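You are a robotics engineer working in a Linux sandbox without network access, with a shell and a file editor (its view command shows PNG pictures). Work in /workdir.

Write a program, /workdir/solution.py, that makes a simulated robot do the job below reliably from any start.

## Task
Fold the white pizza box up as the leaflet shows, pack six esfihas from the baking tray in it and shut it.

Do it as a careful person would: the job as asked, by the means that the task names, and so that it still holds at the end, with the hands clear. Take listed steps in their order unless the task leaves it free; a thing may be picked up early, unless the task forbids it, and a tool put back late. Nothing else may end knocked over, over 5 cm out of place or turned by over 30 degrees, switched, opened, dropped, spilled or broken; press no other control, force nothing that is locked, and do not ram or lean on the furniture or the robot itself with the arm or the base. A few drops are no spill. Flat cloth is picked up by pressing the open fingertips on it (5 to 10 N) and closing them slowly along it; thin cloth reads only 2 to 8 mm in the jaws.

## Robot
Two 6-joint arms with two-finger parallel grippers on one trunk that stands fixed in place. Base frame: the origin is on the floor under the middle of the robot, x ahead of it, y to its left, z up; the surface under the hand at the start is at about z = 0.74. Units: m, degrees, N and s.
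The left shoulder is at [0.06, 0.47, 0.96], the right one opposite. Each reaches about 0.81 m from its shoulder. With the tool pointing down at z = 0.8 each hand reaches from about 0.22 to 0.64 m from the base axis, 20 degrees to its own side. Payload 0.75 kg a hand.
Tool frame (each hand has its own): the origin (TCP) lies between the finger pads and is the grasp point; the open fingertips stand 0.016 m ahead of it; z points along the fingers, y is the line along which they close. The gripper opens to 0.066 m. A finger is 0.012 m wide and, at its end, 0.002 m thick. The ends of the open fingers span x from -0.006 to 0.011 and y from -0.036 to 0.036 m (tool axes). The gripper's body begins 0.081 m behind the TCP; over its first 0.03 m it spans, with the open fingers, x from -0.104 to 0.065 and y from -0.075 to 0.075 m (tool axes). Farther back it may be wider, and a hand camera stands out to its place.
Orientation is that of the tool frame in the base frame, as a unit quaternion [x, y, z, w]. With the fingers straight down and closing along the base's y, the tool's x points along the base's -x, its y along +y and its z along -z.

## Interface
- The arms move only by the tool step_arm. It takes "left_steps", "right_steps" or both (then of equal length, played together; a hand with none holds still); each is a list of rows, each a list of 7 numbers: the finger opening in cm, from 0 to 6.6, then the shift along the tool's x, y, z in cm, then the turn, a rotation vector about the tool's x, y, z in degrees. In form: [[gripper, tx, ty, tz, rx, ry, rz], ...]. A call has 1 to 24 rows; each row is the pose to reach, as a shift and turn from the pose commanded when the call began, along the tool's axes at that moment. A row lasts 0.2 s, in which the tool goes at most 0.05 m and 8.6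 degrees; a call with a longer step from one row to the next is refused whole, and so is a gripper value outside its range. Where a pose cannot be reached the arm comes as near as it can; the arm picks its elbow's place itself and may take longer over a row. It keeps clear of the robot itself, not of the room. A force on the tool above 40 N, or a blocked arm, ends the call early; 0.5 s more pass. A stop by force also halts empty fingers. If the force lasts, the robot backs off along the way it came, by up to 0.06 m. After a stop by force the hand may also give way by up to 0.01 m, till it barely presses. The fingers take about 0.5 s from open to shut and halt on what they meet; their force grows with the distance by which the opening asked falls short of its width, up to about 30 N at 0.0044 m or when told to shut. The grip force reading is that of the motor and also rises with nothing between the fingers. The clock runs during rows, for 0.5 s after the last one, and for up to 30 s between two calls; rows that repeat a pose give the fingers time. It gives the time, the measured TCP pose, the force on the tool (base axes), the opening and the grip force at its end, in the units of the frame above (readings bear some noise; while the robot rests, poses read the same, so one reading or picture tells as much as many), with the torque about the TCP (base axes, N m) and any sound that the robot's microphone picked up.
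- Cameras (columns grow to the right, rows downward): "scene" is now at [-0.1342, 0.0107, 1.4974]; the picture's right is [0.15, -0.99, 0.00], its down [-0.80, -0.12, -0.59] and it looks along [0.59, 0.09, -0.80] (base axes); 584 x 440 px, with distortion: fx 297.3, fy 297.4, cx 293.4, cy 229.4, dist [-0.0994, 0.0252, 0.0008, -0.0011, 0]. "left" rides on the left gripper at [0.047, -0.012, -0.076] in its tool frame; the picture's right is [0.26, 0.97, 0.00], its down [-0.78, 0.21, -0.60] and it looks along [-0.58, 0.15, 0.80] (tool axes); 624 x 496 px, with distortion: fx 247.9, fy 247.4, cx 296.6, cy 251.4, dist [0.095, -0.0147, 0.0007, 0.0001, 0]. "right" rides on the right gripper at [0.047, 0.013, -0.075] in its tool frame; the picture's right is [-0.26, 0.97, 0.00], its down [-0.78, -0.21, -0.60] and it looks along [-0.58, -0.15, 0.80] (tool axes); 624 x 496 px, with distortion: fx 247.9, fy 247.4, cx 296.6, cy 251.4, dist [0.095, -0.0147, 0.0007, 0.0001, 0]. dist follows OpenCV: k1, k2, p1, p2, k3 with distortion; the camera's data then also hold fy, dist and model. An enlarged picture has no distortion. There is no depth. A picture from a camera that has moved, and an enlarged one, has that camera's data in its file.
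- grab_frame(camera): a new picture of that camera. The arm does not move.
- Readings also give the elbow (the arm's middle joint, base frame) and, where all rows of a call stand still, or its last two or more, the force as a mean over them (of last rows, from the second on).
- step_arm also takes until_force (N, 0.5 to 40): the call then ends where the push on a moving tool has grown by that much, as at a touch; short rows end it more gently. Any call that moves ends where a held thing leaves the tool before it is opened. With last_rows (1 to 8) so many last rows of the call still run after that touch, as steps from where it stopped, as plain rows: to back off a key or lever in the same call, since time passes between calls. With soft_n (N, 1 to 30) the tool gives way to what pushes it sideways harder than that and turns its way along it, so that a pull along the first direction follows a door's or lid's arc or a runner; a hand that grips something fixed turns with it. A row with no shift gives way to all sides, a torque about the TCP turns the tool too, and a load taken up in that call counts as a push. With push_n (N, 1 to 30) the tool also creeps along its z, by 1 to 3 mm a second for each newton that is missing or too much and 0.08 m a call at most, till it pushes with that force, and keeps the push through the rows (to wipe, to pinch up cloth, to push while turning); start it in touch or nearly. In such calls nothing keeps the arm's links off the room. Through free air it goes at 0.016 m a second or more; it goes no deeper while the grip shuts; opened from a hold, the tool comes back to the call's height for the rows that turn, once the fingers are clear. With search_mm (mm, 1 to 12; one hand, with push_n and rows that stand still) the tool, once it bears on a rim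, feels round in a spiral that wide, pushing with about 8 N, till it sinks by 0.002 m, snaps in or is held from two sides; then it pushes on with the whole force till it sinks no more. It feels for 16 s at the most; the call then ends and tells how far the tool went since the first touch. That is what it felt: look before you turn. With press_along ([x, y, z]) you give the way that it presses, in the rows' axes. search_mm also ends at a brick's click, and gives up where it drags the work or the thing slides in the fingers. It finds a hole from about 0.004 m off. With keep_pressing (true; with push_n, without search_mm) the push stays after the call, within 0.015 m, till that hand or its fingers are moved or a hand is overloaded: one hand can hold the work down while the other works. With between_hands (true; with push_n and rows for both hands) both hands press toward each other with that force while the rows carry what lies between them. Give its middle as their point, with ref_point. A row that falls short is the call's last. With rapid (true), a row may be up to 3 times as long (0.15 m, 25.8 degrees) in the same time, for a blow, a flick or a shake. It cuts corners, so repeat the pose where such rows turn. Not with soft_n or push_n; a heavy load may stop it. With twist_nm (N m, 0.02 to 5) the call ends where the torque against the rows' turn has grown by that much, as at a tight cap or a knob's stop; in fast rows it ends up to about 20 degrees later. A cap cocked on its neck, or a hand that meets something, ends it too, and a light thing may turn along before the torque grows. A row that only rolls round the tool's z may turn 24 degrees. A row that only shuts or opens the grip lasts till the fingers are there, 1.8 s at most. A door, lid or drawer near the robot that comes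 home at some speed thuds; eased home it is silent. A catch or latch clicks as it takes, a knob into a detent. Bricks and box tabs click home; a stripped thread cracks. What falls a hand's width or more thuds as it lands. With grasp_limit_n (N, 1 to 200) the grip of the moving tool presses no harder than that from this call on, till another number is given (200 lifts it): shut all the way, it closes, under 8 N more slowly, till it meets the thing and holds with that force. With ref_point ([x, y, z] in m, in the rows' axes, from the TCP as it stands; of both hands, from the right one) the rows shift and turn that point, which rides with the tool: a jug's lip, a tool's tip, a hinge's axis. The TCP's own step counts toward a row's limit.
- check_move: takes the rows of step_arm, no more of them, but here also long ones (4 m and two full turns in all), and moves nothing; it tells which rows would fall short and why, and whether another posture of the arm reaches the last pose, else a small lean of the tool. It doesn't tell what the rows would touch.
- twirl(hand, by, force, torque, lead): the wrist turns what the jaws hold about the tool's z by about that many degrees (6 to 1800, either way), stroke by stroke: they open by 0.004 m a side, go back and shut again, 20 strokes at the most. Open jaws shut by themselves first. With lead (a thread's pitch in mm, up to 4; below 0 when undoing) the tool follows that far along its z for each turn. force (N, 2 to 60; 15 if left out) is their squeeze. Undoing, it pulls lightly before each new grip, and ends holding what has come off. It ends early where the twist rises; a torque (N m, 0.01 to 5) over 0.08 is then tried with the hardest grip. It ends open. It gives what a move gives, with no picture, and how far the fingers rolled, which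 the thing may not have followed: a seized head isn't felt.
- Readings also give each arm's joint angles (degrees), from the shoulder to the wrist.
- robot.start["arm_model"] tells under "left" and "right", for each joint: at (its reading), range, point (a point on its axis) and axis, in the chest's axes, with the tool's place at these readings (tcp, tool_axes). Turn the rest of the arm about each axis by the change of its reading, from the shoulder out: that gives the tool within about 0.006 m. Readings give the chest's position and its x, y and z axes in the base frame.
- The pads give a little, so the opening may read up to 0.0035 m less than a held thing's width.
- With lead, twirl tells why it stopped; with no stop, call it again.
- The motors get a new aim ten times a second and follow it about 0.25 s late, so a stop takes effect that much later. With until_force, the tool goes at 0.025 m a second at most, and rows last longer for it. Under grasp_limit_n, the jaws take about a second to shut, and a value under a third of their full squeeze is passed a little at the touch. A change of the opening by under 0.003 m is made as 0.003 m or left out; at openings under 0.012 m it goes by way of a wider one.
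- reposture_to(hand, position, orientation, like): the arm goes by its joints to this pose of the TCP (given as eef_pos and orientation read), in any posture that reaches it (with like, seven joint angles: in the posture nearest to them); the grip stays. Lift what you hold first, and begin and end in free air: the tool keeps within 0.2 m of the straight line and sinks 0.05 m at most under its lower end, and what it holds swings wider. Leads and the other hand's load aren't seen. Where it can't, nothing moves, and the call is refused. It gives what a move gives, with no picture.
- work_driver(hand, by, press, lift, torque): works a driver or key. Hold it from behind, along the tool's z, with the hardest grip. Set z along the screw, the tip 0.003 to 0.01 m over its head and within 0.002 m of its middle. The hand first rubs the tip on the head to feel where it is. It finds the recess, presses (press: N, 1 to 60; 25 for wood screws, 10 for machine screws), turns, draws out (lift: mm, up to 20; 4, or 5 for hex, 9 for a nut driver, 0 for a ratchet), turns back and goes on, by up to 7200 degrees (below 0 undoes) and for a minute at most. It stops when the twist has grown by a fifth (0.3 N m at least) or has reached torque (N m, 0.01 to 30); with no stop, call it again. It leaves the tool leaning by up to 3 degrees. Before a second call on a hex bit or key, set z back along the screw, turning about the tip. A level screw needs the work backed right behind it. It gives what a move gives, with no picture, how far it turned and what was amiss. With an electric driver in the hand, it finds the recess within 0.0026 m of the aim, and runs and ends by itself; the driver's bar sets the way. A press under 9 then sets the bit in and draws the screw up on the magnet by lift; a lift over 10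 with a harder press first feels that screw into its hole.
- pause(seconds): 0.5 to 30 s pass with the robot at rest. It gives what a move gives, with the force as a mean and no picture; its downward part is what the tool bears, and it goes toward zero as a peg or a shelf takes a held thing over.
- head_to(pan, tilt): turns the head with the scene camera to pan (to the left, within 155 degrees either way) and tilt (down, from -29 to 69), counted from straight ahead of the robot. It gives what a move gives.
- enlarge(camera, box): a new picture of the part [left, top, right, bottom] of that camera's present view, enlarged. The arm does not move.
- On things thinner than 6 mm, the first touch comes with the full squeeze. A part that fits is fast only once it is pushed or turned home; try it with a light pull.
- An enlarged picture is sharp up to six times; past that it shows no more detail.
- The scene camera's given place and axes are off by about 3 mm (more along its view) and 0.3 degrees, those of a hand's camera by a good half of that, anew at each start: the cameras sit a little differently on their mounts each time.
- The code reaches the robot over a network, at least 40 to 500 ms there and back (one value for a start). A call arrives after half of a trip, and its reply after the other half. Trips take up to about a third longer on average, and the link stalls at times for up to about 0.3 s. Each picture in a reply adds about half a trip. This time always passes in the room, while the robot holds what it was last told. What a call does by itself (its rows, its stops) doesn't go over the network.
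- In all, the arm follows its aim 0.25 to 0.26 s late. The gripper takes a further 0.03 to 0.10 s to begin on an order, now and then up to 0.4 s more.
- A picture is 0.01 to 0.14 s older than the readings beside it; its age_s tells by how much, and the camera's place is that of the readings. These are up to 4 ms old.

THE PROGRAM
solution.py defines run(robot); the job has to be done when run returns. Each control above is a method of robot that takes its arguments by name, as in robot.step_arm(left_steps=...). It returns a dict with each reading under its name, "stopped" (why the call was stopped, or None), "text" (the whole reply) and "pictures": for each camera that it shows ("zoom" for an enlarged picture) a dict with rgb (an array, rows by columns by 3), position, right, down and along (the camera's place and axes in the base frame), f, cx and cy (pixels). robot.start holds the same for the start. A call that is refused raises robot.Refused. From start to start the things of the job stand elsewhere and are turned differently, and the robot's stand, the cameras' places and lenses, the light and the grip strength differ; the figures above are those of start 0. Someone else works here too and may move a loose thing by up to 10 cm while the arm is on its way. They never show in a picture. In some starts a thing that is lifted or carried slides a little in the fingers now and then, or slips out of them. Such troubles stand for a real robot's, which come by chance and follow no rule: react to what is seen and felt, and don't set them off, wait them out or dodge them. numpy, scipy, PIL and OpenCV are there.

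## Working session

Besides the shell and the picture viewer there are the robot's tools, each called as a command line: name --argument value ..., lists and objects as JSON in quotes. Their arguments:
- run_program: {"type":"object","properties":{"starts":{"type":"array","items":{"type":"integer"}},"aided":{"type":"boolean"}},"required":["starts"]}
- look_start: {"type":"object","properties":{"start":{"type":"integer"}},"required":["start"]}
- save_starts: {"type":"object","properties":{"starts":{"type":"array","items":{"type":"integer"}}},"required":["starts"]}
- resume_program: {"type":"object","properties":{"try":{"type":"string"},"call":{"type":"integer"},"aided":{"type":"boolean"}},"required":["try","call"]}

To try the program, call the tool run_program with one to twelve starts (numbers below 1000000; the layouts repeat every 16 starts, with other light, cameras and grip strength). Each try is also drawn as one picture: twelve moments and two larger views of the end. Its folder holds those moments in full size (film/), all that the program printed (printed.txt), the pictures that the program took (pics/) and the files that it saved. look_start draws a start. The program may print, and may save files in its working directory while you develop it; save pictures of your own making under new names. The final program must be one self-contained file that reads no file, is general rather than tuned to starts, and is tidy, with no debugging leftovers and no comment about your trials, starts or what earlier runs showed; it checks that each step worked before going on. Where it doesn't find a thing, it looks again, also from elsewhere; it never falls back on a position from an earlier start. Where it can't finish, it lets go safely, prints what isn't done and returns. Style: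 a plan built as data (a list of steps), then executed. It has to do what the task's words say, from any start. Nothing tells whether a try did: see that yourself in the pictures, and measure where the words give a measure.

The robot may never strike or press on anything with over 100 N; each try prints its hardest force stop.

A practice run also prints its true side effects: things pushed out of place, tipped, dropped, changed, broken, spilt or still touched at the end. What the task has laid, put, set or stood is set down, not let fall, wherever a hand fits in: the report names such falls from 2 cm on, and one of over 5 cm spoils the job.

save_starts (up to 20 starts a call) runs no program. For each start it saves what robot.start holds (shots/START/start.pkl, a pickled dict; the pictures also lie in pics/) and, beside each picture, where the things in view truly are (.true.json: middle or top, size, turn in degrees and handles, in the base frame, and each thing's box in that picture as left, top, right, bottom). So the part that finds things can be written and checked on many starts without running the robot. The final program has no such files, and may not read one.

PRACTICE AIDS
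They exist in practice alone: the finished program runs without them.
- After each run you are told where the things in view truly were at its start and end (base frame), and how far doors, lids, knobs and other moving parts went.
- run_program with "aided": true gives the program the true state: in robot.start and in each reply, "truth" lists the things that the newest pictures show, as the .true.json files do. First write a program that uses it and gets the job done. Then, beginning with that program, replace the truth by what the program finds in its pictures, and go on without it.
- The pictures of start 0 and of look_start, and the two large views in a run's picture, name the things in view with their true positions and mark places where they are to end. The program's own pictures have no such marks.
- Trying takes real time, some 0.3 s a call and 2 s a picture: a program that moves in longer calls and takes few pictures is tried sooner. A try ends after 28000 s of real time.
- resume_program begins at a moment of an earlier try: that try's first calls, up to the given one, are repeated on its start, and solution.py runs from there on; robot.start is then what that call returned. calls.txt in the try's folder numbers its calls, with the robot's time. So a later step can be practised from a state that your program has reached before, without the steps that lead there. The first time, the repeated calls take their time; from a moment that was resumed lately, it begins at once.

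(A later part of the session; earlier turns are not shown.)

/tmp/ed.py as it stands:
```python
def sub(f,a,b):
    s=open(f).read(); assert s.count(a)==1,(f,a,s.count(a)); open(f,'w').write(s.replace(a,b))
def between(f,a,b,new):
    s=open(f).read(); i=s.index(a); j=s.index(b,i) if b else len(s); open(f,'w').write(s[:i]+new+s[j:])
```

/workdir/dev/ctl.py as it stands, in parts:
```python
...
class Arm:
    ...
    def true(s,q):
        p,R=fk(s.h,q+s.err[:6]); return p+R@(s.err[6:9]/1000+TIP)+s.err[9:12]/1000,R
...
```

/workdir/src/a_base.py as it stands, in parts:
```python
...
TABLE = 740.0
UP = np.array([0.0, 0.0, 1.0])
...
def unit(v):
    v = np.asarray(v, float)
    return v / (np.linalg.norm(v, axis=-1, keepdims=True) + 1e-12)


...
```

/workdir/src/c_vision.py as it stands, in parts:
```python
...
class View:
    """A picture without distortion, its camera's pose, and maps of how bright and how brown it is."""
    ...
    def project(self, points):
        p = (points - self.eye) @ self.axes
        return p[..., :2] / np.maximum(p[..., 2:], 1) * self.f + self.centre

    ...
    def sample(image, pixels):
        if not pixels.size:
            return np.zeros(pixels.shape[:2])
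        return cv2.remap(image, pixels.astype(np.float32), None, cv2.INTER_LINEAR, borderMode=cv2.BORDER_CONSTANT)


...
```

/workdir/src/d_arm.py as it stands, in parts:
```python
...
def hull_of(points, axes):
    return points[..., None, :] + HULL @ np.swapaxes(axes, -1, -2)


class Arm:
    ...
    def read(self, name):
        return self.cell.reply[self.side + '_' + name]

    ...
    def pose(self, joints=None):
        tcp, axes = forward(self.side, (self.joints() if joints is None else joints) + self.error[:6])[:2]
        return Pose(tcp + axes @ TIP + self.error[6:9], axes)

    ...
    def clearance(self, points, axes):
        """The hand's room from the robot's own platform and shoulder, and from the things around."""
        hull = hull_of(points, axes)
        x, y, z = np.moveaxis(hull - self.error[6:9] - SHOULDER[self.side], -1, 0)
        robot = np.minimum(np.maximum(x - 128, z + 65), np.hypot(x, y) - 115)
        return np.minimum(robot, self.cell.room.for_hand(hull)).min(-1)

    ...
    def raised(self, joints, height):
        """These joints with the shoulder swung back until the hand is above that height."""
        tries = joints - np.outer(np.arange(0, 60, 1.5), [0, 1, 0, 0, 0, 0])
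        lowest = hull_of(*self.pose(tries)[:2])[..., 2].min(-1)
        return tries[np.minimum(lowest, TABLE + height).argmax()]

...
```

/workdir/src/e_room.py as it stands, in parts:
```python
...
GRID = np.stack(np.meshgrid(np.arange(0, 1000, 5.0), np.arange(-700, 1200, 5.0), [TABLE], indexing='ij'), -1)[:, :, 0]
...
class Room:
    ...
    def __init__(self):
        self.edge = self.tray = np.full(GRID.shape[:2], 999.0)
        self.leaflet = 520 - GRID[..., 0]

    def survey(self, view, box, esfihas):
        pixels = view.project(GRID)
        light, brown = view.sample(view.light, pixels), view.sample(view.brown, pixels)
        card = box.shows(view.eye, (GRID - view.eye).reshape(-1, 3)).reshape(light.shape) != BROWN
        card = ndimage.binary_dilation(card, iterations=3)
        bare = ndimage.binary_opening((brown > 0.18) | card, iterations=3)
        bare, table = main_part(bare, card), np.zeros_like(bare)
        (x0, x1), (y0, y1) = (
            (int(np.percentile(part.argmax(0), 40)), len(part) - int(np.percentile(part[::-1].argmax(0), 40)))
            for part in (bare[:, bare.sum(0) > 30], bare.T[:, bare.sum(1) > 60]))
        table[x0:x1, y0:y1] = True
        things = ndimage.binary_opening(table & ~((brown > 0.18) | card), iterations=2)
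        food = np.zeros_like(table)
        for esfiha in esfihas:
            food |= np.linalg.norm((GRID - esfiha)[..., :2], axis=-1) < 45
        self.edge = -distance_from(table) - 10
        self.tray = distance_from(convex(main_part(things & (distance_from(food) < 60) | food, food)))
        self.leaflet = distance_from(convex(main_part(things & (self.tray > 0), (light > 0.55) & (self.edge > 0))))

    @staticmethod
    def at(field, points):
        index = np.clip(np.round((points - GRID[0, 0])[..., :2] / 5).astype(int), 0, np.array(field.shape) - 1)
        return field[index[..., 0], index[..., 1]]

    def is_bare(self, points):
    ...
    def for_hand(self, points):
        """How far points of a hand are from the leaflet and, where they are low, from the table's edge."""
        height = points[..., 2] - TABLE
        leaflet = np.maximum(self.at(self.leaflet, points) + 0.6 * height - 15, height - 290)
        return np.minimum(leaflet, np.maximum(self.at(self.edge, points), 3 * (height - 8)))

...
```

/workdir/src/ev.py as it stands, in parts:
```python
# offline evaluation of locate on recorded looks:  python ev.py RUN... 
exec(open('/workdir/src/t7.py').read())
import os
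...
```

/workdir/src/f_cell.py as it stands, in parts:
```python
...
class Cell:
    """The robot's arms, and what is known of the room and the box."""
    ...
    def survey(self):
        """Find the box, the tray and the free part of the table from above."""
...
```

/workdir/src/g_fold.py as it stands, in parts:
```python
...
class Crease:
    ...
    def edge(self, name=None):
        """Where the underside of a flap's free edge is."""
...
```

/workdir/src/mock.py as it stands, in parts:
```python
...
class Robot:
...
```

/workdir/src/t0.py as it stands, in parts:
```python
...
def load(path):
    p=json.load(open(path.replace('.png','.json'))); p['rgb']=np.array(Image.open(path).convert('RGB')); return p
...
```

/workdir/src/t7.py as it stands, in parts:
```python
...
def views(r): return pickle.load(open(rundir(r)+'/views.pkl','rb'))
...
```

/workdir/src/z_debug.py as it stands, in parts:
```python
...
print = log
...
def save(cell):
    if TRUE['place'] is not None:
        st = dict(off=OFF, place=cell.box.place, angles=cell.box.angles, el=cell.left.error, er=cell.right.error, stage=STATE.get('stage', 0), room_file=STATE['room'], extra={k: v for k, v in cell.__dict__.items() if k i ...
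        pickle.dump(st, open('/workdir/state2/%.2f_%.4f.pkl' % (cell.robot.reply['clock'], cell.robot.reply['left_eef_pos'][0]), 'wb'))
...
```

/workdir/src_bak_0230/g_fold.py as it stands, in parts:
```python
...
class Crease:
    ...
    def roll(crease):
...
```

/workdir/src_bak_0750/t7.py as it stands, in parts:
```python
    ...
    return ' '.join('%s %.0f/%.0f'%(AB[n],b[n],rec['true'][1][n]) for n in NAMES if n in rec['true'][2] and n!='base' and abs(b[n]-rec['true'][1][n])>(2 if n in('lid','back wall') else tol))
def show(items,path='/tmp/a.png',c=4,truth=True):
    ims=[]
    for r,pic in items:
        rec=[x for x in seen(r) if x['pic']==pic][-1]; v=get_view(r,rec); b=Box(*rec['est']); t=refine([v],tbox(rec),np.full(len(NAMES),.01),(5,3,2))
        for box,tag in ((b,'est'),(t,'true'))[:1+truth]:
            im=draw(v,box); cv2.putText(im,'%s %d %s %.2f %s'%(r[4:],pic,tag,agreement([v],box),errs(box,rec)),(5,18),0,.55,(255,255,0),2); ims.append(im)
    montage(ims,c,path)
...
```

```bash
cd /workdir/src; cat a_base.py b_model.py; cat mock.py t4.py t4.sh
```

```text
"""Fold a flat pizza box, pack six esfihas in it and shut it.

Lengths are in millimetres and angles in degrees, except where they go to or
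come from the robot. The box frame has its origin on the table under the middle
of the base, u across the box (away from the robot) and v toward the lid.

Creases spring back by about two fifths, so each is bent well past its place.
A model of the blank is matched to the camera's pictures before and after every
move, and a step of the plan is repeated until the pictures show it done.
"""
import re
from collections import namedtuple
from contextlib import suppress
from copy import copy
from itertools import product

import cv2
import numpy as np
from scipy import ndimage
from scipy.optimize import least_squares
from scipy.spatial import cKDTree
from scipy.spatial.transform import Rotation

TABLE = 740.0
UP = np.array([0.0, 0.0, 1.0])


class Retry(Exception):
    """A move was broken off; look again and go on from what is seen."""


class Misplaced(Exception):
    """The box has to stand at another place for the next move."""


def expect(holds, otherwise):
    if not holds:
        raise Retry(otherwise)


# ---------------------------------------------------------------- geometry

def unit(v):
    v = np.asarray(v, float)
    return v / (np.linalg.norm(v, axis=-1, keepdims=True) + 1e-12)


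def cs(angle):
    """Cosine and sine."""
    return np.array([np.cos(np.radians(angle)), np.sin(np.radians(angle))])


def turn(vector):
    """Rotation matrix of a rotation vector."""
    return Rotation.from_rotvec(vector, degrees=True).as_matrix()


def turn_of(matrix):
    return Rotation.from_matrix(matrix).as_rotvec(degrees=True)


def about(axis, angle):
    """Rotation(s) about the y (1) or z (2) axis."""
    c, s = cs(np.asarray(angle, float))
    i, j = (axis + 1) % 3, (axis + 2) % 3
    R = np.zeros(np.shape(c) + (3, 3))
    R[..., axis, axis] = 1
    R[..., i, i], R[..., i, j], R[..., j, i], R[..., j, j] = c, -s, s, c
    return R


def frame(along, closing):
    """Tool orientation from the way the fingers point and the line they close on."""
    z = unit(along)
    y = unit(closing - z * np.dot(closing, z))
    return np.column_stack([np.cross(y, z), y, z])


def steps(start, end, size):
    """Values from just after start up to end, no more than size apart."""
    return np.linspace(start, end, int(abs(end - start) / size) + 2)[1:]


# ---------------------------------------------------------------- the blank

CARD = 3.0
SIDE_U, WALL_V, EAR_V, WING_U, FLAP_V = 101.5, 106.5, 103.0, 97.5, 350.5
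SIDE, FRONT, TOP, INNER, BACK, WING = 41.8, 42.8, 7.3, 38.9, 43.5, 34.0

Panel = namedtuple('Panel', 'parent hinge out outlines')


def mirrored(half):
    return half + [(-u, v) for u, v in reversed(half)]


def blank_panels():
    """The flat blank: each panel's parent, hinge point, outward direction and convex outlines."""
    tab = [(39, -195.5), (40, -198.5), (71, -198.5), (72, -195.5)]
    panels = {
        'base': Panel(None, (0, 0), (0, 1), [mirrored([(SIDE_U, -WALL_V), (SIDE_U, WALL_V)])]),
        'front wall': Panel('base', (0, -WALL_V), (0, -1), [mirrored([(101.3, -149.3), (101.3, -WALL_V)])]),
        'wall top': Panel('front wall', (0, -149.3), (0, -1), [mirrored([(98, -156.6), (98.5, -149.3)])]),
        'inner wall': Panel('wall top', (0, -156.6), (0, -1),
                            [mirrored([(95.5, -195.5), (98, -156.6)]), tab, [(-u, v) for u, v in tab]]),
        'back wall': Panel('base', (0, WALL_V), (0, 1), [mirrored([(100.5, WALL_V), (100.5, 150)])]),
        'lid': Panel('back wall', (0, 150), (0, 1), [mirrored([(WING_U, 150), (WING_U, FLAP_V)])]),
        'flap': Panel('lid', (0, FLAP_V), (0, 1), [mirrored([(92.5, FLAP_V), (80.5, 385)])]),
    }
    for name, s in (('near', -1), ('far', 1)):
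        for part, parent, hinge, out, outline in (
                ('side', 'base', (SIDE_U, 0), (1, 0),
                 [(SIDE_U, -EAR_V), (143.3, -EAR_V), (143.3, EAR_V), (SIDE_U, EAR_V)]),
                ('front ear', name + ' side', (122.5, -EAR_V), (0, -1),
                 [(103.5, -EAR_V), (103.5, -157.7), (131.5, -157.7), (141.5, -137), (141.5, -EAR_V)]),
                ('back ear', name + ' side', (122.5, EAR_V), (0, 1),
                 [(103.5, EAR_V), (141.5, EAR_V), (141.5, 133), (131.5, 152.8), (103.5, 152.8)]),
                ('wing', 'lid', (WING_U, 250), (1, 0),
                 [(WING_U, 155.5), (104, 157.5), (113, 166), (123, 178), (131.5, 192.5), (131.5, 330),
                  (WING_U, 344)])):
            panels[name + ' ' + part] = Panel(parent, (s * hinge[0], hinge[1]), (s * out[0], out[1]),
                                              [[(s * u, v) for u, v in outline]])
    return panels


PANELS = blank_panels()
NAMES = list(PANELS)


def lineage(name):
    return [name] + lineage(PANELS[name].parent) if name else []


# CARRIES[k, i]: the crease of panel k swings panel i.
CARRIES = np.array([[k in lineage(i) for i in NAMES] for k in NAMES])
LONG = 'back wall', 'lid'  # the creases that swing the whole lid
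# How far each crease may have moved between two looks without being worked.
GIVE, FIXED = np.where(np.isin(NAMES, LONG), 1.0, 3.0), np.full(len(NAMES), 0.01)


BROWN, WHITE, DARK = range(3)  # the table and cut edges are brown


class Slabs:
    """The panels as convex slabs in the flat blank, with sample points along their edges."""

    def __init__(self):
        planes, white, self.owner, samples = [], [], [], []
        for index, name in enumerate(NAMES):
            creases = [p for n, p in PANELS.items() if p.parent and name in (n, p.parent)]
            for outline in PANELS[name].outlines:
                corners = np.array([(u, v, CARD / 2) for u, v in outline], float)
                faces = [(0, 0, 1, CARD), (0, 0, -1, 0)]
                plain = [True, True]
                for a, b in zip(corners, np.roll(corners, -1, 0)):
                    along = unit(b - a)
                    out = np.cross(along, UP)
                    out *= np.sign(out @ (a - corners.mean(0)))
                    crease = any(abs(np.dot(a[:2] - p.hinge, p.out)) + abs(np.dot(b[:2] - p.hinge, p.out)) < 0.1
                                 for p in creases)
                    faces.append((*out, out @ a + crease))
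                    plain.append(crease)
                    length = np.linalg.norm(b - a)
                    count = int(round(length / 6))
                    samples += [(*(a + along * length * (i + 0.5) / count + out * crease + UP * z), *along, index)
                                for i in range(count) for z in (-CARD / 2, CARD / 2)]
                planes.append(faces + faces[:1] * (9 - len(faces)))
                white.append(plain + plain[:1] * (9 - len(plain)))
                self.owner.append(index)
        self.planes, self.white, samples = np.array(planes, float), np.array(white), np.array(samples)
        self.points, self.tangents, self.panel = samples[:, :3], samples[:, 3:6], samples[:, 6].astype(int)


SLABS = Slabs()


class Box:
    """Where the box stands (x, y, yaw) and how far each crease is bent."""

    def __init__(self, place, angles=None):
        self.place = np.array(place, float)
        self.angles = np.zeros(len(NAMES)) if angles is None else np.array(angles, float)

    def __getitem__(self, name):
        """A crease's angle, or the sum of several."""
        return self.angles[NAMES.index(name)] if isinstance(name, str) else sum(self[part] for part in name)

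    def copy(self):
        return Box(self.place, self.angles)

    def bent(self, angles):
        """A copy with these creases at other angles."""
        return Box(self.place, [angles.get(name, angle) for name, angle in zip(NAMES, self.angles)])

    def is_like(self, other, leeway=7):
        moved, bent = abs(self.place - other.place) * (1, 1, 2.3), abs(self.angles - other.angles)
        return moved.max() < leeway and bent.max() < 12

    @property
    def origin(self):
        return np.array([self.place[0], self.place[1], TABLE])

    @property
    def axes(self):
        return about(2, self.place[2])

    def to_world(self, points):
        return self.origin + np.asarray(points, float) @ self.axes.T

    def to_box(self, points):
        return (points - self.origin) @ self.axes

    def frames(self):
        """Each panel's rotation and shift from the flat blank, and its crease's axis and point."""
        R, t, axes, pivots = [self.axes], [self.origin], [UP], [self.origin]
        for name, angle in zip(NAMES[1:], self.angles[1:]):
            panel = PANELS[name]
            k = NAMES.index(panel.parent)
            axis, hinge = np.array([panel.out[1], -panel.out[0], 0.0]), np.array([*panel.hinge, CARD / 2])
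            axes.append(R[k] @ axis)
            pivots.append(R[k] @ hinge + t[k])
            R.append(R[k] @ turn(axis * angle))
            t.append(pivots[-1] - R[-1] @ hinge)
        return np.array(R), np.array(t), np.array(axes), np.array(pivots)

    def rim(self, names=NAMES):
        """Points along the edges of these panels."""
        R, t = self.frames()[:2]
        chosen = np.isin(SLABS.panel, [NAMES.index(n) for n in names])
        panel = SLABS.panel[chosen]
        return np.einsum('nij,nj->ni', R[panel], SLABS.points[chosen]) + t[panel]

    def shows(self, eye, rays, frames=None):
        """What these rays from the eye first meet: a white face, a face turned down and dark, or neither."""
        R, t = (a[SLABS.owner] for a in (frames or self.frames())[:2])
        normals = np.einsum('sij,spj->spi', R, SLABS.planes[..., :3])
        gap = SLABS.planes[..., 3] + np.einsum('spi,si->sp', normals, t - eye)
        slope = normals.astype(np.float32) @ rays.T.astype(np.float32) + np.float32(1e-9)
        depth = gap.astype(np.float32)[..., None] / slope
        entering = np.where(slope < 0, depth, np.float32(0))
        first = entering.max(1)
        first[(first >= np.where(slope > 0, depth, np.float32(1e9)).min(1)) | (first <= 0)] = np.inf
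        slab, ray = first.argmin(0), np.arange(len(rays))
        plane = entering[slab, :, ray].argmax(1)
        face = np.isfinite(first[slab, ray]) & SLABS.white[slab, plane]
        return np.where(face, np.where(normals[slab, plane, 2] > -0.22, WHITE, DARK), BROWN)


"""Dry run: arms follow exactly; pictures are the start pictures."""
import sys,pickle,numpy as np,os
from scipy.spatial.transform import Rotation as Rot
G={}; exec(compile(open('/workdir/solution.py').read(),'/workdir/solution.py','exec'),G)
class Robot:
    class Refused(Exception): pass
    def __init__(s,n):
        s.start=pickle.load(open('/workdir/shots/%d/start.pkl'%n,'rb')); s.s=dict(s.start); s.n=0; s.cmd={}; s.q={}; s.pics=0
    def set(s,h,p,R,like,g=None):
        c=[G['inverse'](h,p*1000,R,k) for k in (1,-1)]; q=min(c,key=lambda q:np.abs(q-like).sum()); s.cmd[h]=(p,R); s.q[h]=q
        q=q+G['sag_and_friction'](h,q)[0]; p,R=G['forward'](h,q)[:2]
        s.s=dict(s.s); s.s[h+'_eef_pos']=(p/1000).tolist(); s.s[h+'_orientation']=Rot.from_matrix(R).as_quat().tolist(); s.s[h+'_joint angles']=np.insert(q,2,0).tolist(); s.s['clock']+=1; s.s[h+'_gripper_force']=5
        if g is not None: s.s[h+'_gripper_width']=g
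    def reposture_to(s,hand,position,orientation,like): s.n+=1; s.set(hand,np.array(position),Rot.from_quat(orientation).as_matrix(),np.delete(like,2)); return s.s
    def step_arm(s,**k):
        s.n+=1
        for h in('left','right'):
            if h+'_steps' in k:
                rows=np.array(k[h+'_steps']); assert len(rows)<=24; p,R=s.cmd.get(h) or (np.array(s.s[h+'_eef_pos']),Rot.from_quat(s.s[h+'_orientation']).as_matrix()); q=np.delete(s.s[h+'_joint angles'],2); last=np.zeros(7)
                for r in rows:
                    assert np.linalg.norm(r[1:4]-last[1:4])<5 and np.degrees((Rot.from_rotvec(r[4:],degrees=True).inv()*Rot.from_rotvec(last[4:],degrees=True)).magnitude())<8.6,'long row'
                    last=r
                    s.set(h,p+R@r[1:4]/100,R@Rot.from_rotvec(np.radians(r[4:])).as_matrix(),q,r[0]/100); q=s.q[h]
        return s.s
    def grab_frame(s,camera): s.pics+=1; return s.start
    def pause(s,seconds): return s.s
    def head_to(s,pan,tilt): return s.s
if __name__=='__main__':
    r=Robot(int(sys.argv[1])); os.chdir('/tmp'); G['run'](r); print('calls',r.n)
"""Offline planner test: moves succeed, looks give the nominal outcome."""
exec(open('/workdir/src/t2.py').read())
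def trial(n):
    global pick_up,set_down,expect
    r=Robot(n); cell=Cell(r); T=[t for t in truth0(n)['things']]; b=[t for t in T if t['name']=='white pizza box'][0]
    view=View(pickle.load(open('/workdir/over/%d.pkl'%n,'rb')),cell.room); cell.box=Box((b['centre'][0]*1000,b['centre'][1]*1000,b['yaw']))
    es=[e for e in FE(view,(450,-120),330) if abs(cell.box.to_box(e)[:2]).max()>110]; cell.room.survey(view,cell.box,es); cell.left.measured=True; cell.clicks=2
    out=[]; last=[cell.box.place.copy()]
    def look():
        if abs(cell.box.place-last[0]).max()>1: out.append('->(%.0f,%.0f,%.0f)'%tuple(cell.box.place)); last[0]=cell.box.place.copy()
        cell.box=cell.box.bent(cell.outcomes[0] if cell.outcomes else {}); cell.focus=None; cell.outcomes=[]
    ch=cell.choose
    def choose(o,p):
        c,post=ch(o,p); out.append('%s%+.0f'%(''.join(w[0] for w in getattr(c,'name','SHUT').split()),cell.margins(cell.left,p(c),post,cell.here())[0])); return c,post
    def pu(a,s,t):
        out.append('%s%d'%(a.side[0].upper(),t)); k=[i for i,e in enumerate(es) if np.linalg.norm(e-s)<5]
        a.go(round_esfiha(a,s,t,75,OPEN),CARRYING[a.side]); a.path([round_esfiha(a,s,t,4,50)])
        if k: del es[k[0]]
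        else: out[-1]+='*'; cell.packed=[e for e in cell.packed if np.linalg.norm(e-cell.box.to_box(s)[:2])>5]
        return s,6
    def sd(a,p,t,h):
        SD(a,p,t,h)
        if outside_by(cell.box,p)<0: cell.packed.append(cell.box.to_box(p)[:2])
        else: es.append(p); out[-1]+='T'
    def expect(h,o):
        if not h and o not in ('the esfiha is not in the fingers','the esfiha has slipped out'): raise Retry(o)
    pick_up=pu; set_down=sd; cell.outside=es
    cell.look=look; cell.confirm=lambda *a:True; cell.choose=choose; cell.overview=lambda:None; cell.esfihas_outside=lambda v:es
    def measure(arm,count):
        out.append('views %d'%len([c for spot in product((-90, 90), (-120, 120, 320), [0]) for c in arm.viewpoints(cell.box.to_world(spot), 230, (-25, 0, 20, 40))]))
    cell.measure=measure
    Arm.settle=lambda s:0; Arm.view=lambda s:0
    def touch(s,pose,push): s.path([pose]); return 0
    Arm.touch=touch
    if os.environ.get('PACK'): cell.box=cell.box.bent({**LOCKED,'near back ear':85,'far back ear':85,'back wall':10,'near wing':89,'far wing':89,'flap':58})
    for stage in PLAN[6 if os.environ.get('PACK') else 1:]:
        stage=stage._replace(look=lambda c:look())
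        if not work(cell,stage): out.append('GIVEUP %s'%stage.title); break
        out.append('|')
    print(n,' '.join(out),r.n); return cell
SD,FE=set_down,find_esfihas
if __name__=='__main__':
    for n in map(int,sys.argv[1:]): trial(n)
cd /workdir/src; a=("$@"); h=$(( (${#a[@]}+1)/2 )); OMP_NUM_THREADS=1 python t4.py "${a[@]:0:h}" > /tmp/o1 2>&1 & OMP_NUM_THREADS=1 python t4.py "${a[@]:h}" > /tmp/o2 2>&1; wait; cat /tmp/o1 /tmp/o2 | uniq -c | sed -E 's/( ->\([^)]*\))\1+/\1*/g' | cut -c5-620
```

```bash
cd /workdir/src; python - <<'E'
import json
for n in range(16):
    T=json.load(open('../shots/%d/pics/000_scene.true.json'%n))['things']
    if n==3:
        for t in T:
            if 'pizza' not in t['name'] and t['name']!='esfiha': print(json.dumps(t))
    print(n,[(t['name'][:12],[round(x*1000) for x in t.get('centre',t.get('top',[]))],t.get('yaw')) for t in T if t['name']!='esfiha' and ('pizza' not in t['name'] or t['name']=='white pizza box')])
E
cat t7.py t8.py t2.py
```

```text
0 [('white pizza ', [394, 101, 741], 17.0), ('baking tray', [476, -208, 744], -81.0)]
1 [('white pizza ', [351, 308, 741], -6.0), ('leaflet', [682, 249, 873], -84.0)]
2 [('white pizza ', [306, 135, 741], -6.0)]
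{"name": "baking tray", "centre": [0.421, -0.191, 0.744], "size": [0.175, 0.26, 0.009], "yaw": -83.0, "tilt": 0, "foot_top_z": [0.74, 0.749], "box": [281, 149, 355, 221]}
3 [('white pizza ', [367, 194, 741], 2.0), ('baking tray', [421, -191, 744], -83.0)]
4 [('white pizza ', [323, 258, 741], 1.0), ('baking tray', [337, -142, 744], 169.0)]
5 [('white pizza ', [481, 239, 741], -4.0), ('baking tray', [536, -191, 744], -127.0)]
6 [('white pizza ', [413, 142, 741], 1.0), ('baking tray', [463, -254, 744], 161.0)]
7 [('white pizza ', [380, 380, 741], -2.0), ('baking tray', [371, -85, 744], -35.0)]
8 [('white pizza ', [404, 293, 741], 18.0)]
9 [('white pizza ', [346, 139, 741], 24.0), ('baking tray', [531, -161, 744], 104.0)]
10 [('white pizza ', [441, 245, 741], 13.0), ('baking tray', [468, -192, 744], -25.0)]
11 [('white pizza ', [372, 282, 741], 9.0)]
12 [('white pizza ', [394, 186, 741], 6.0), ('baking tray', [418, -194, 744], 140.0)]
13 [('white pizza ', [417, 166, 741], 18.0), ('baking tray', [403, -175, 744], 62.0)]
14 [('white pizza ', [425, 347, 741], -17.0), ('baking tray', [379, -103, 744], -76.0)]
15 [('white pizza ', [407, 169, 741], 23.0), ('baking tray', [377, -238, 744], -17.0)]
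exec(open('/workdir/src/t2.py').read())
def rundir(r): return sorted(glob.glob('/workdir/runs/%s*'%r))[0]
def pics(r): return [f for f in sorted(glob.glob(rundir(r)+'/pics/*.png'),key=lambda f:int(f.split('/')[-1].split('_')[0])) if '/000_' not in f][(1 if open(rundir(r)+'/log.txt').read(7)=='RESUMED' else 0):]
CELL=Cell(Robot(0))
def get_view(r,rec,error=None):
    pic=load(pics(r)[rec['pic']-1])
    if rec['side']=='scene': return View(pic,CELL.room)
    arm=getattr(CELL,rec['side']); v=View(pic,CELL.room,1.5,lambda *st: arm.camera(rec['joints'],st,rec['error'] if error is None else error)); v.joints=rec['joints']; return v
def views(r): return pickle.load(open(rundir(r)+'/views.pkl','rb'))
def seen(r): return pickle.load(open(rundir(r)+'/seen.pkl','rb'))
AB = {n: ''.join(w[0] for w in n.split()) for n in NAMES}; AB.update({'far wing': 'fW', 'near wing': 'nW'})
def tbox(rec):
    b=Box(rec['est'][0],rec['est'][1]).bent(rec['true'][1]); b.place=rec['true'][0].copy(); return b
def errs(b,rec,tol=3.5):
    return ' '.join('%s %.0f/%.0f'%(AB[n],b[n],rec['true'][1][n]) for n in NAMES if n in rec['true'][2] and n!='base' and abs(b[n]-rec['true'][1][n])>(2 if n in('lid','back wall') else tol))
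exec(open('/workdir/src/t2.py').read())
for n in range(16):
    cell=Cell(Robot(n)); b=[t for t in truth0(n)['things'] if t['name']=='white pizza box'][0]
    pic=pickle.load(open('/workdir/over/%d.pkl'%n,'rb')); cell.overview=lambda: View(pic,cell.room); t=time.time()
    try: cell.survey()
    except Retry as e: print(n,e); continue
    t=time.time()-t
    v=View(pic,Room()); f=Fit([v],cell.box).refined(FIXED,(5,3,2))
    print(n,cell.box.place-[b['centre'][0]*1000,b['centre'][1]*1000,b['yaw']],'%.2f %.2f'%(f.agreement(),Fit([View(pic,cell.room)],f.box).agreement()),f.views[0].shift,len(cell.esfihas_outside(v)),'%.1fs'%t, len(cell.free_places()))
exec(open('/workdir/src/t0.py').read())
src=open('/workdir/src/mock.py').read().replace("G={}; exec(compile(open('/workdir/solution.py').read(),'/workdir/solution.py','exec'),G)","G=globals()").split("if __name__")[0]; exec(src)
```

```bash
cd /workdir/src; python - <<'E'
import json,glob
for n in range(16):
    for f in glob.glob('../shots/%d/pics/*.true.json'%n):
        for t in json.load(open(f))['things']:
            if t['name']=='leaflet': print(n,f[-20:],json.dumps(t)); 
E
cat > /tmp/r19.py <<'E'
exec(open('/workdir/src/t7.py').read())
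pic=pickle.load(open('/workdir/runs/123_start19/overview4.pkl','rb')); cell=Cell(Robot(3)); cell.overview=lambda: View(pic,cell.room)
cell.scene=View(pic,cell.room); cell.close_up=lambda p: View(load('/workdir/runs/123_start19/pics/006_zoom.png'),cell.room)
cell.survey(); print(cell.box.place)
V=views('123_start19')
import matplotlib; matplotlib.use('Agg'); import matplotlib.pyplot as plt
fig,ax=plt.subplots(figsize=(14,9))
v=View(pic,cell.room); im=v.sample(v.rgb,v.project(GRID)).clip(0,1)
ax.imshow(im[::-1,::-1],extent=(1200,-700,0,1000)); ax.contour(GRID[...,1],GRID[...,0],cell.room.leaflet,[0],colors='r'); ax.contour(GRID[...,1],GRID[...,0],cell.room.edge,[0],colors='g')
last=None
for k,r in enumerate(V[1:12]):
    if r['side']!='left': continue
    p=cell.left.pose(r['joints']); h=hull_of(p.point,p.axes); ax.plot(h[:,1],h[:,0],'.'); ax.text(p.point[1],p.point[0],'%d z%.0f'%(k,p.point[2]-740),color='y'); print(k,r['n'],r['joints'],p.point,cell.left.clearance(p.point,p.axes))
ax.set_xlim(900,-400); plt.savefig('/tmp/a.png')
E
python /tmp/r19.py
```

```text
1 /000_scene.true.json {"name": "leaflet", "centre": [0.682, 0.249, 0.873], "size": [0.42, 0.193, 0.265], "yaw": -84.0, "tilt": 0, "foot_top_z": [0.74, 1.005], "box": [213, 45, 348, 147]}
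1 /000_right.true.json {"name": "leaflet", "centre": [0.682, 0.249, 0.873], "size": [0.42, 0.193, 0.265], "yaw": -84.0, "tilt": 0, "foot_top_z": [0.74, 1.005], "box": [376, 253, 634, 468]}
1 s/000_left.true.json {"name": "leaflet", "centre": [0.682, 0.249, 0.873], "size": [0.42, 0.193, 0.265], "yaw": -84.0, "tilt": 0, "foot_top_z": [0.74, 1.005], "box": [-19, 214, 406, 521]}
[357.3 199.1   2.1]Traceback (most recent call last):
  File "/tmp/r19.py", line 6, in <module>
    import matplotlib; matplotlib.use('Agg'); import matplotlib.pyplot as plt
    ^^^^^^^^^^^^^^^^^
ModuleNotFoundError: No module named 'matplotlib'
```

```bash
cd /workdir/src; cat > /tmp/r19.py <<'E'
exec(open('/workdir/src/t7.py').read())
pic=pickle.load(open('/workdir/runs/123_start19/overview4.pkl','rb')); cell=Cell(Robot(3)); cell.overview=lambda: View(pic,cell.room)
cell.scene=View(pic,cell.room); cell.close_up=lambda p: View(load('/workdir/runs/123_start19/pics/006_zoom.png'),cell.room)
cell.survey(); print(cell.box.place)
V=views('123_start19')
K=5
def top(v,room):
    im=(v.sample(v.rgb,v.project(GRID)).clip(0,1)*255).astype(np.uint8)
    im=cv2.resize(np.ascontiguousarray(im[::-1,::-1]),None,fx=K,fy=K)
    for f,c in ((room.leaflet,(255,0,0)),(room.edge,(0,255,0)),(room.tray,(0,0,255))):
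        m=cv2.resize(np.ascontiguousarray(f[::-1,::-1]).astype(np.float32),None,fx=K,fy=K)
        im[abs(m)<2]=c
    return im
px=lambda p:(int((1200-p[1])/5*K),int((1000-p[0])/5*K))
im=top(View(pic,cell.room),cell.room)
for k,r in enumerate(V[1:12]):
    if r['side']!='left': continue
    p=cell.left.pose(r['joints']); h=hull_of(p.point,p.axes); col=tuple(int(x) for x in np.random.RandomState(k).randint(60,255,3))
    for q in h: cv2.circle(im,px(q),3,col,-1)
    cv2.putText(im,'%d z%.0f'%(k,p.point[2]-740),px(p.point),0,.6,(255,255,0),2); print(k,r['n'],r['joints'],p.point,cell.left.clearance(p.point,p.axes))
Image.fromarray(im[:,200:1700]).save('/tmp/a.png')
E
python /tmp/r19.py
```

```text
[357.3 199.1   2.1]
0 7 [ 20.5  15.3 103.6   0.2  61.   -9.2] [431.4 330.7 875.6] 98.58333092361985
1 9 [ -41.8   -2.5  134.2 -160.   -67.1 -144.2] [261.2 556.8 871.2] 37.27561102464918
2 12 [ 72.8  40.2  66.1 165.9 -87.4 -46.4] [249.5  26.1 864.5] 32.23171856401231
3 14 [ 61.   61.6  22.9   1.3 118.5  -0.7] [301.4  26.7 883.9] 76.64579797919271
4 18 [  2.6  35.3  75.4 169.4 -90.8 152.3] [484.7 491.3 870.5] 59.11855707028961
5 21 [ -26.2   50.9   56.9   22.2  104.8 -148.8] [495.6 598.6 844.5] 212.7069736280109
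6 25 [   8.6   38.1   70.  -163.9  -90.6 -145. ] [495.4 342.8 873.4] 35.30676063855568
7 27 [ -10.4   -4.4  135.3 -171.3  -28.3  160.5] [394.4 516.5 868.1] 115.05659052373062
8 29 [-41.   -2.1 134.4  20.8  65.2  35.8] [267.2 556.3 867.4] 43.29999960008888
9 32 [  6.2  60.4  39.  -15.9 116.3 152.1] [527.9 471.1 839.6] 27.505638022218463
10 36 [  50.4   10.   117.  -159.   -38.8  124.1] [283.4 127.7 863.8] 57.66564385920947
```

View /tmp/a.png

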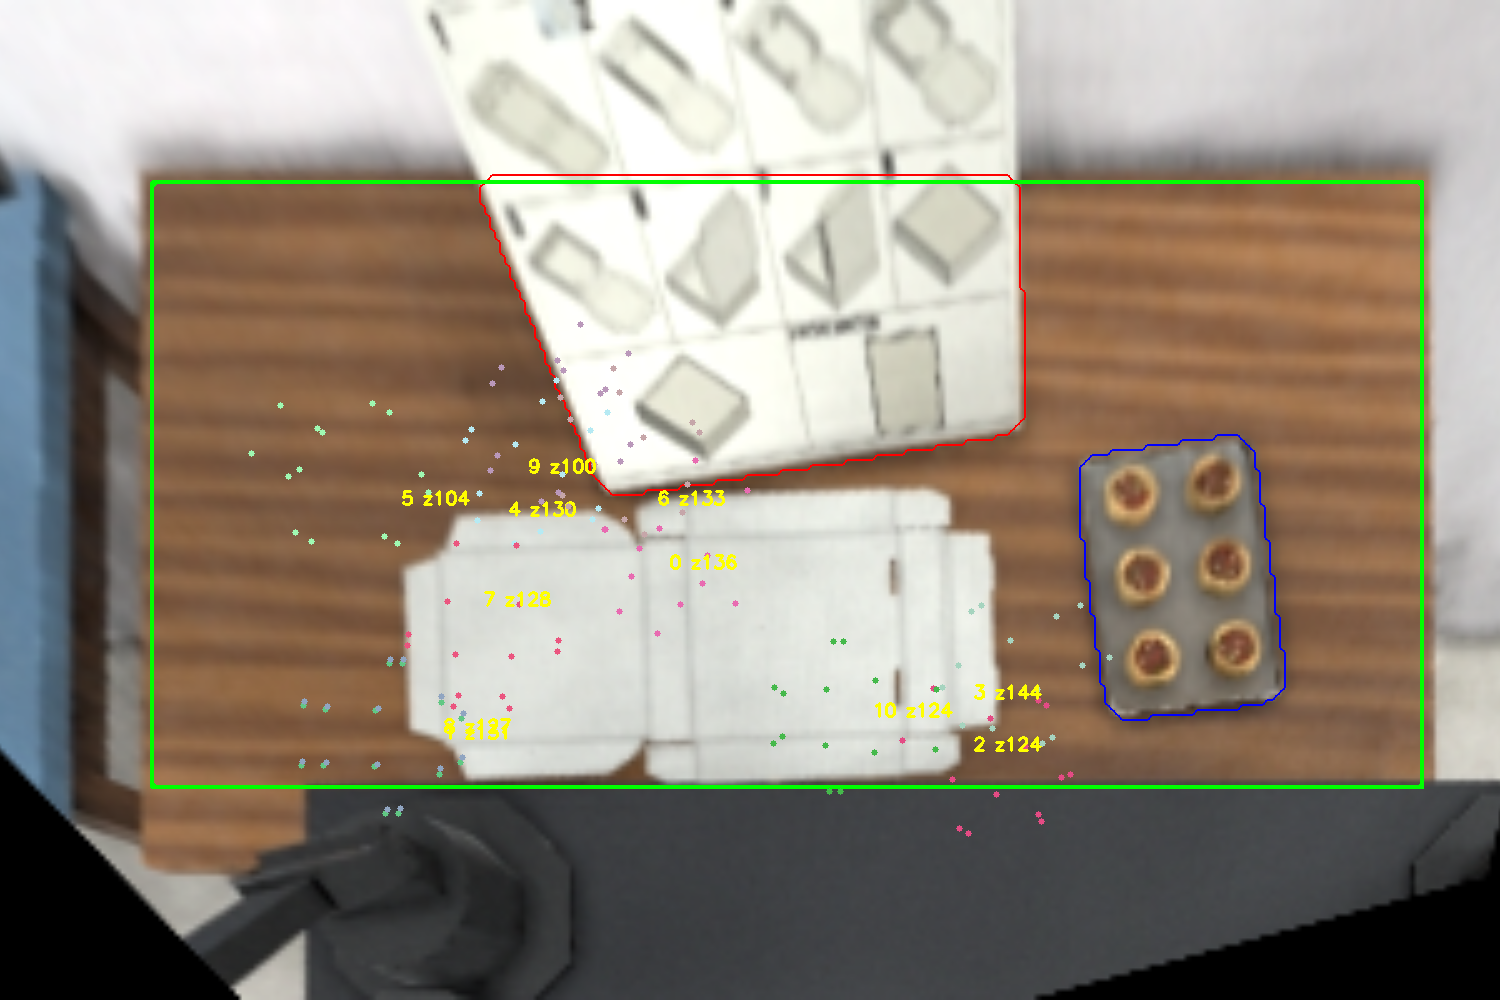

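```bash
cd /workdir/src; cat >> /tmp/r19.py <<'E'
v=View(pic,cell.room)
m=cell.room.leaflet<0; P=GRID[m]; A=P[(P@[-1,.7,0]).argmax()]; B=P[(P@[-1,-.7,0]).argmax()]; print(A,B,np.linalg.norm(A-B))
t=unit(A-B); nrm=np.cross(t,UP); print(nrm)
im=cv2.resize(np.clip(v.rgb*220,0,255).astype(np.uint8),None,fx=3,fy=3)
for s,c in ((0.3,(255,0,0)),(0.4,(0,255,0)),(0.5,(0,0,255))):
    for Q in (A,B): cv2.circle(im,tuple(((v.project(Q+265*(UP+s*nrm))+.5)*3).astype(int).tolist()),3,c,-1)
Image.fromarray(im[200:800,500:1400]).save('/tmp/a.png')
def wedge(p,s=0.4):
    h=p[...,2]-TABLE; d=(p-A)@nrm; al=(p-B)@t
    return np.max([ (s*h-d), -al, al-np.linalg.norm(A-B), h-265, d-193],0)
L=[r['joints'] for r in V[1:12] if r['side']=='left']; arm=cell.left
def dense(H): return np.concatenate([H]+[(H+np.roll(H,k,-2))/2 for k in range(1,8)],-2)
for k,(a,b) in enumerate(zip(L,L[1:])):
    ceiling=90
    for height in ceiling + np.array([40, 110, 190, 270]):
        start, end = arm.raised(a, height), arm.raised(b, height)
        points, axes = arm.pose(np.linspace(start, end, 16))[:2]
        if hull_of(points, axes)[..., 2].min() > TABLE + ceiling + 15 and arm.clearance(points, axes).min() > 0: break
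    print(k,k+1,height,[round(wedge(dense(hull_of(*arm.pose(np.linspace(x,y,60))[:2]))).min()) for x,y in ((a,start),(start,end),(end,b))])
E
python /tmp/r19.py | tail -12
```

```text
[505. 385. 740.] [565. -10. 740.] 399.53097501945956
[ 1.   0.2 -0. ]
0 1 130 [74, 34, 226]
1 2 130 [226, 80, 327]
2 3 130 [327, 257, 257]
3 4 200 [257, -5, -5]
4 5 130 [-5, -5, 182]
5 6 200 [178, -10, -18]
6 7 130 [-17, -17, 135]
7 8 130 [135, 115, 220]
8 9 130 [220, -18, -18]
9 10 200 [-18, -3, 265]
```

View /tmp/a.png

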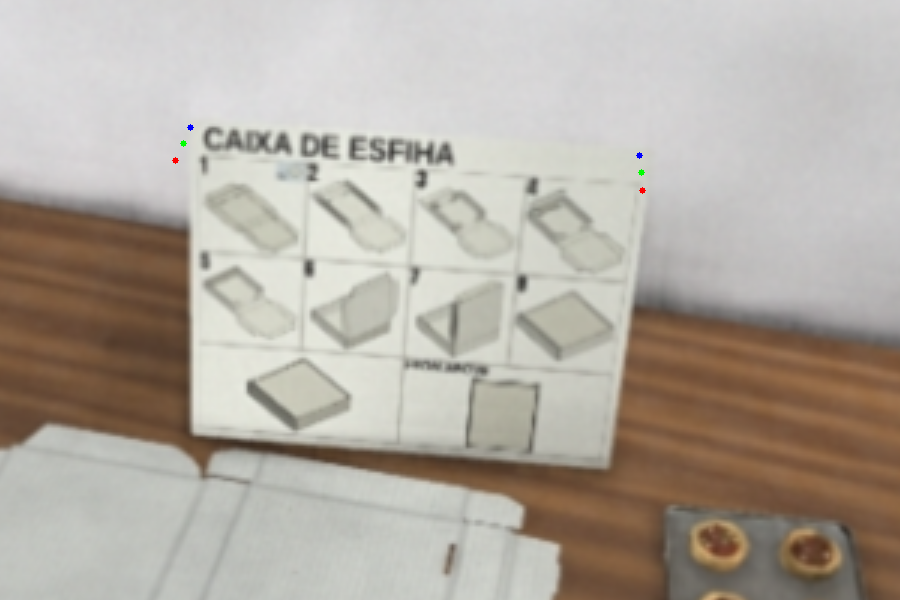

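```bash
cd /workdir/src; bash t4.sh $(seq 0 15) > /tmp/before.txt; python - <<'E'
exec(open('/tmp/ed.py').read())
sub('e_room.py','''        self.leaflet = 520 - GRID[..., 0]
''','''        self.leaflet = self.front = 520 - GRID[..., 0]
        self.flank = -self.edge  # the leaflet's foot has a front and two flanks
''')
sub('e_room.py','''(light > 0.55) & (self.edge > 0))))
''','''(light > 0.55) & (self.edge > 0))))
        sheet = GRID[self.leaflet < 0]
        left, right = (sheet[(sheet @ (-1, 0.7 * side, 0)).argmax()] for side in (1, -1))
        along = unit(left - right)
        self.front = (GRID - left) @ np.cross(UP, along)
        self.flank = np.maximum((GRID - left) @ along, (right - GRID) @ along)
''')
sub('e_room.py','''        """How far points of a hand are from the leaflet and, where they are low, from the table's edge."""
        height = points[..., 2] - TABLE
        leaflet = np.maximum(self.at(self.leaflet, points) + 0.6 * height - 15, height - 290)
''','''        """How far points of a hand are from the leaning leaflet and, where they are low, from the table's edge."""
        height = points[..., 2] - TABLE
        leaflet = np.maximum.reduce([self.at(self.front, points) + 0.5 * height - 8,
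                                     self.at(self.flank, points) - 35, height - 290])
''')
sub('d_arm.py','np.linspace(start, end, 16)','np.linspace(start, end, 40)')
E
bash t4.sh $(seq 0 15) > /tmp/after.txt; cat /tmp/before.txt; echo; cat /tmp/after.txt
```

```text
Still running in the background as job /tmp/bash_jobs.1000/e6adede68ab8 (pid 18493).
```

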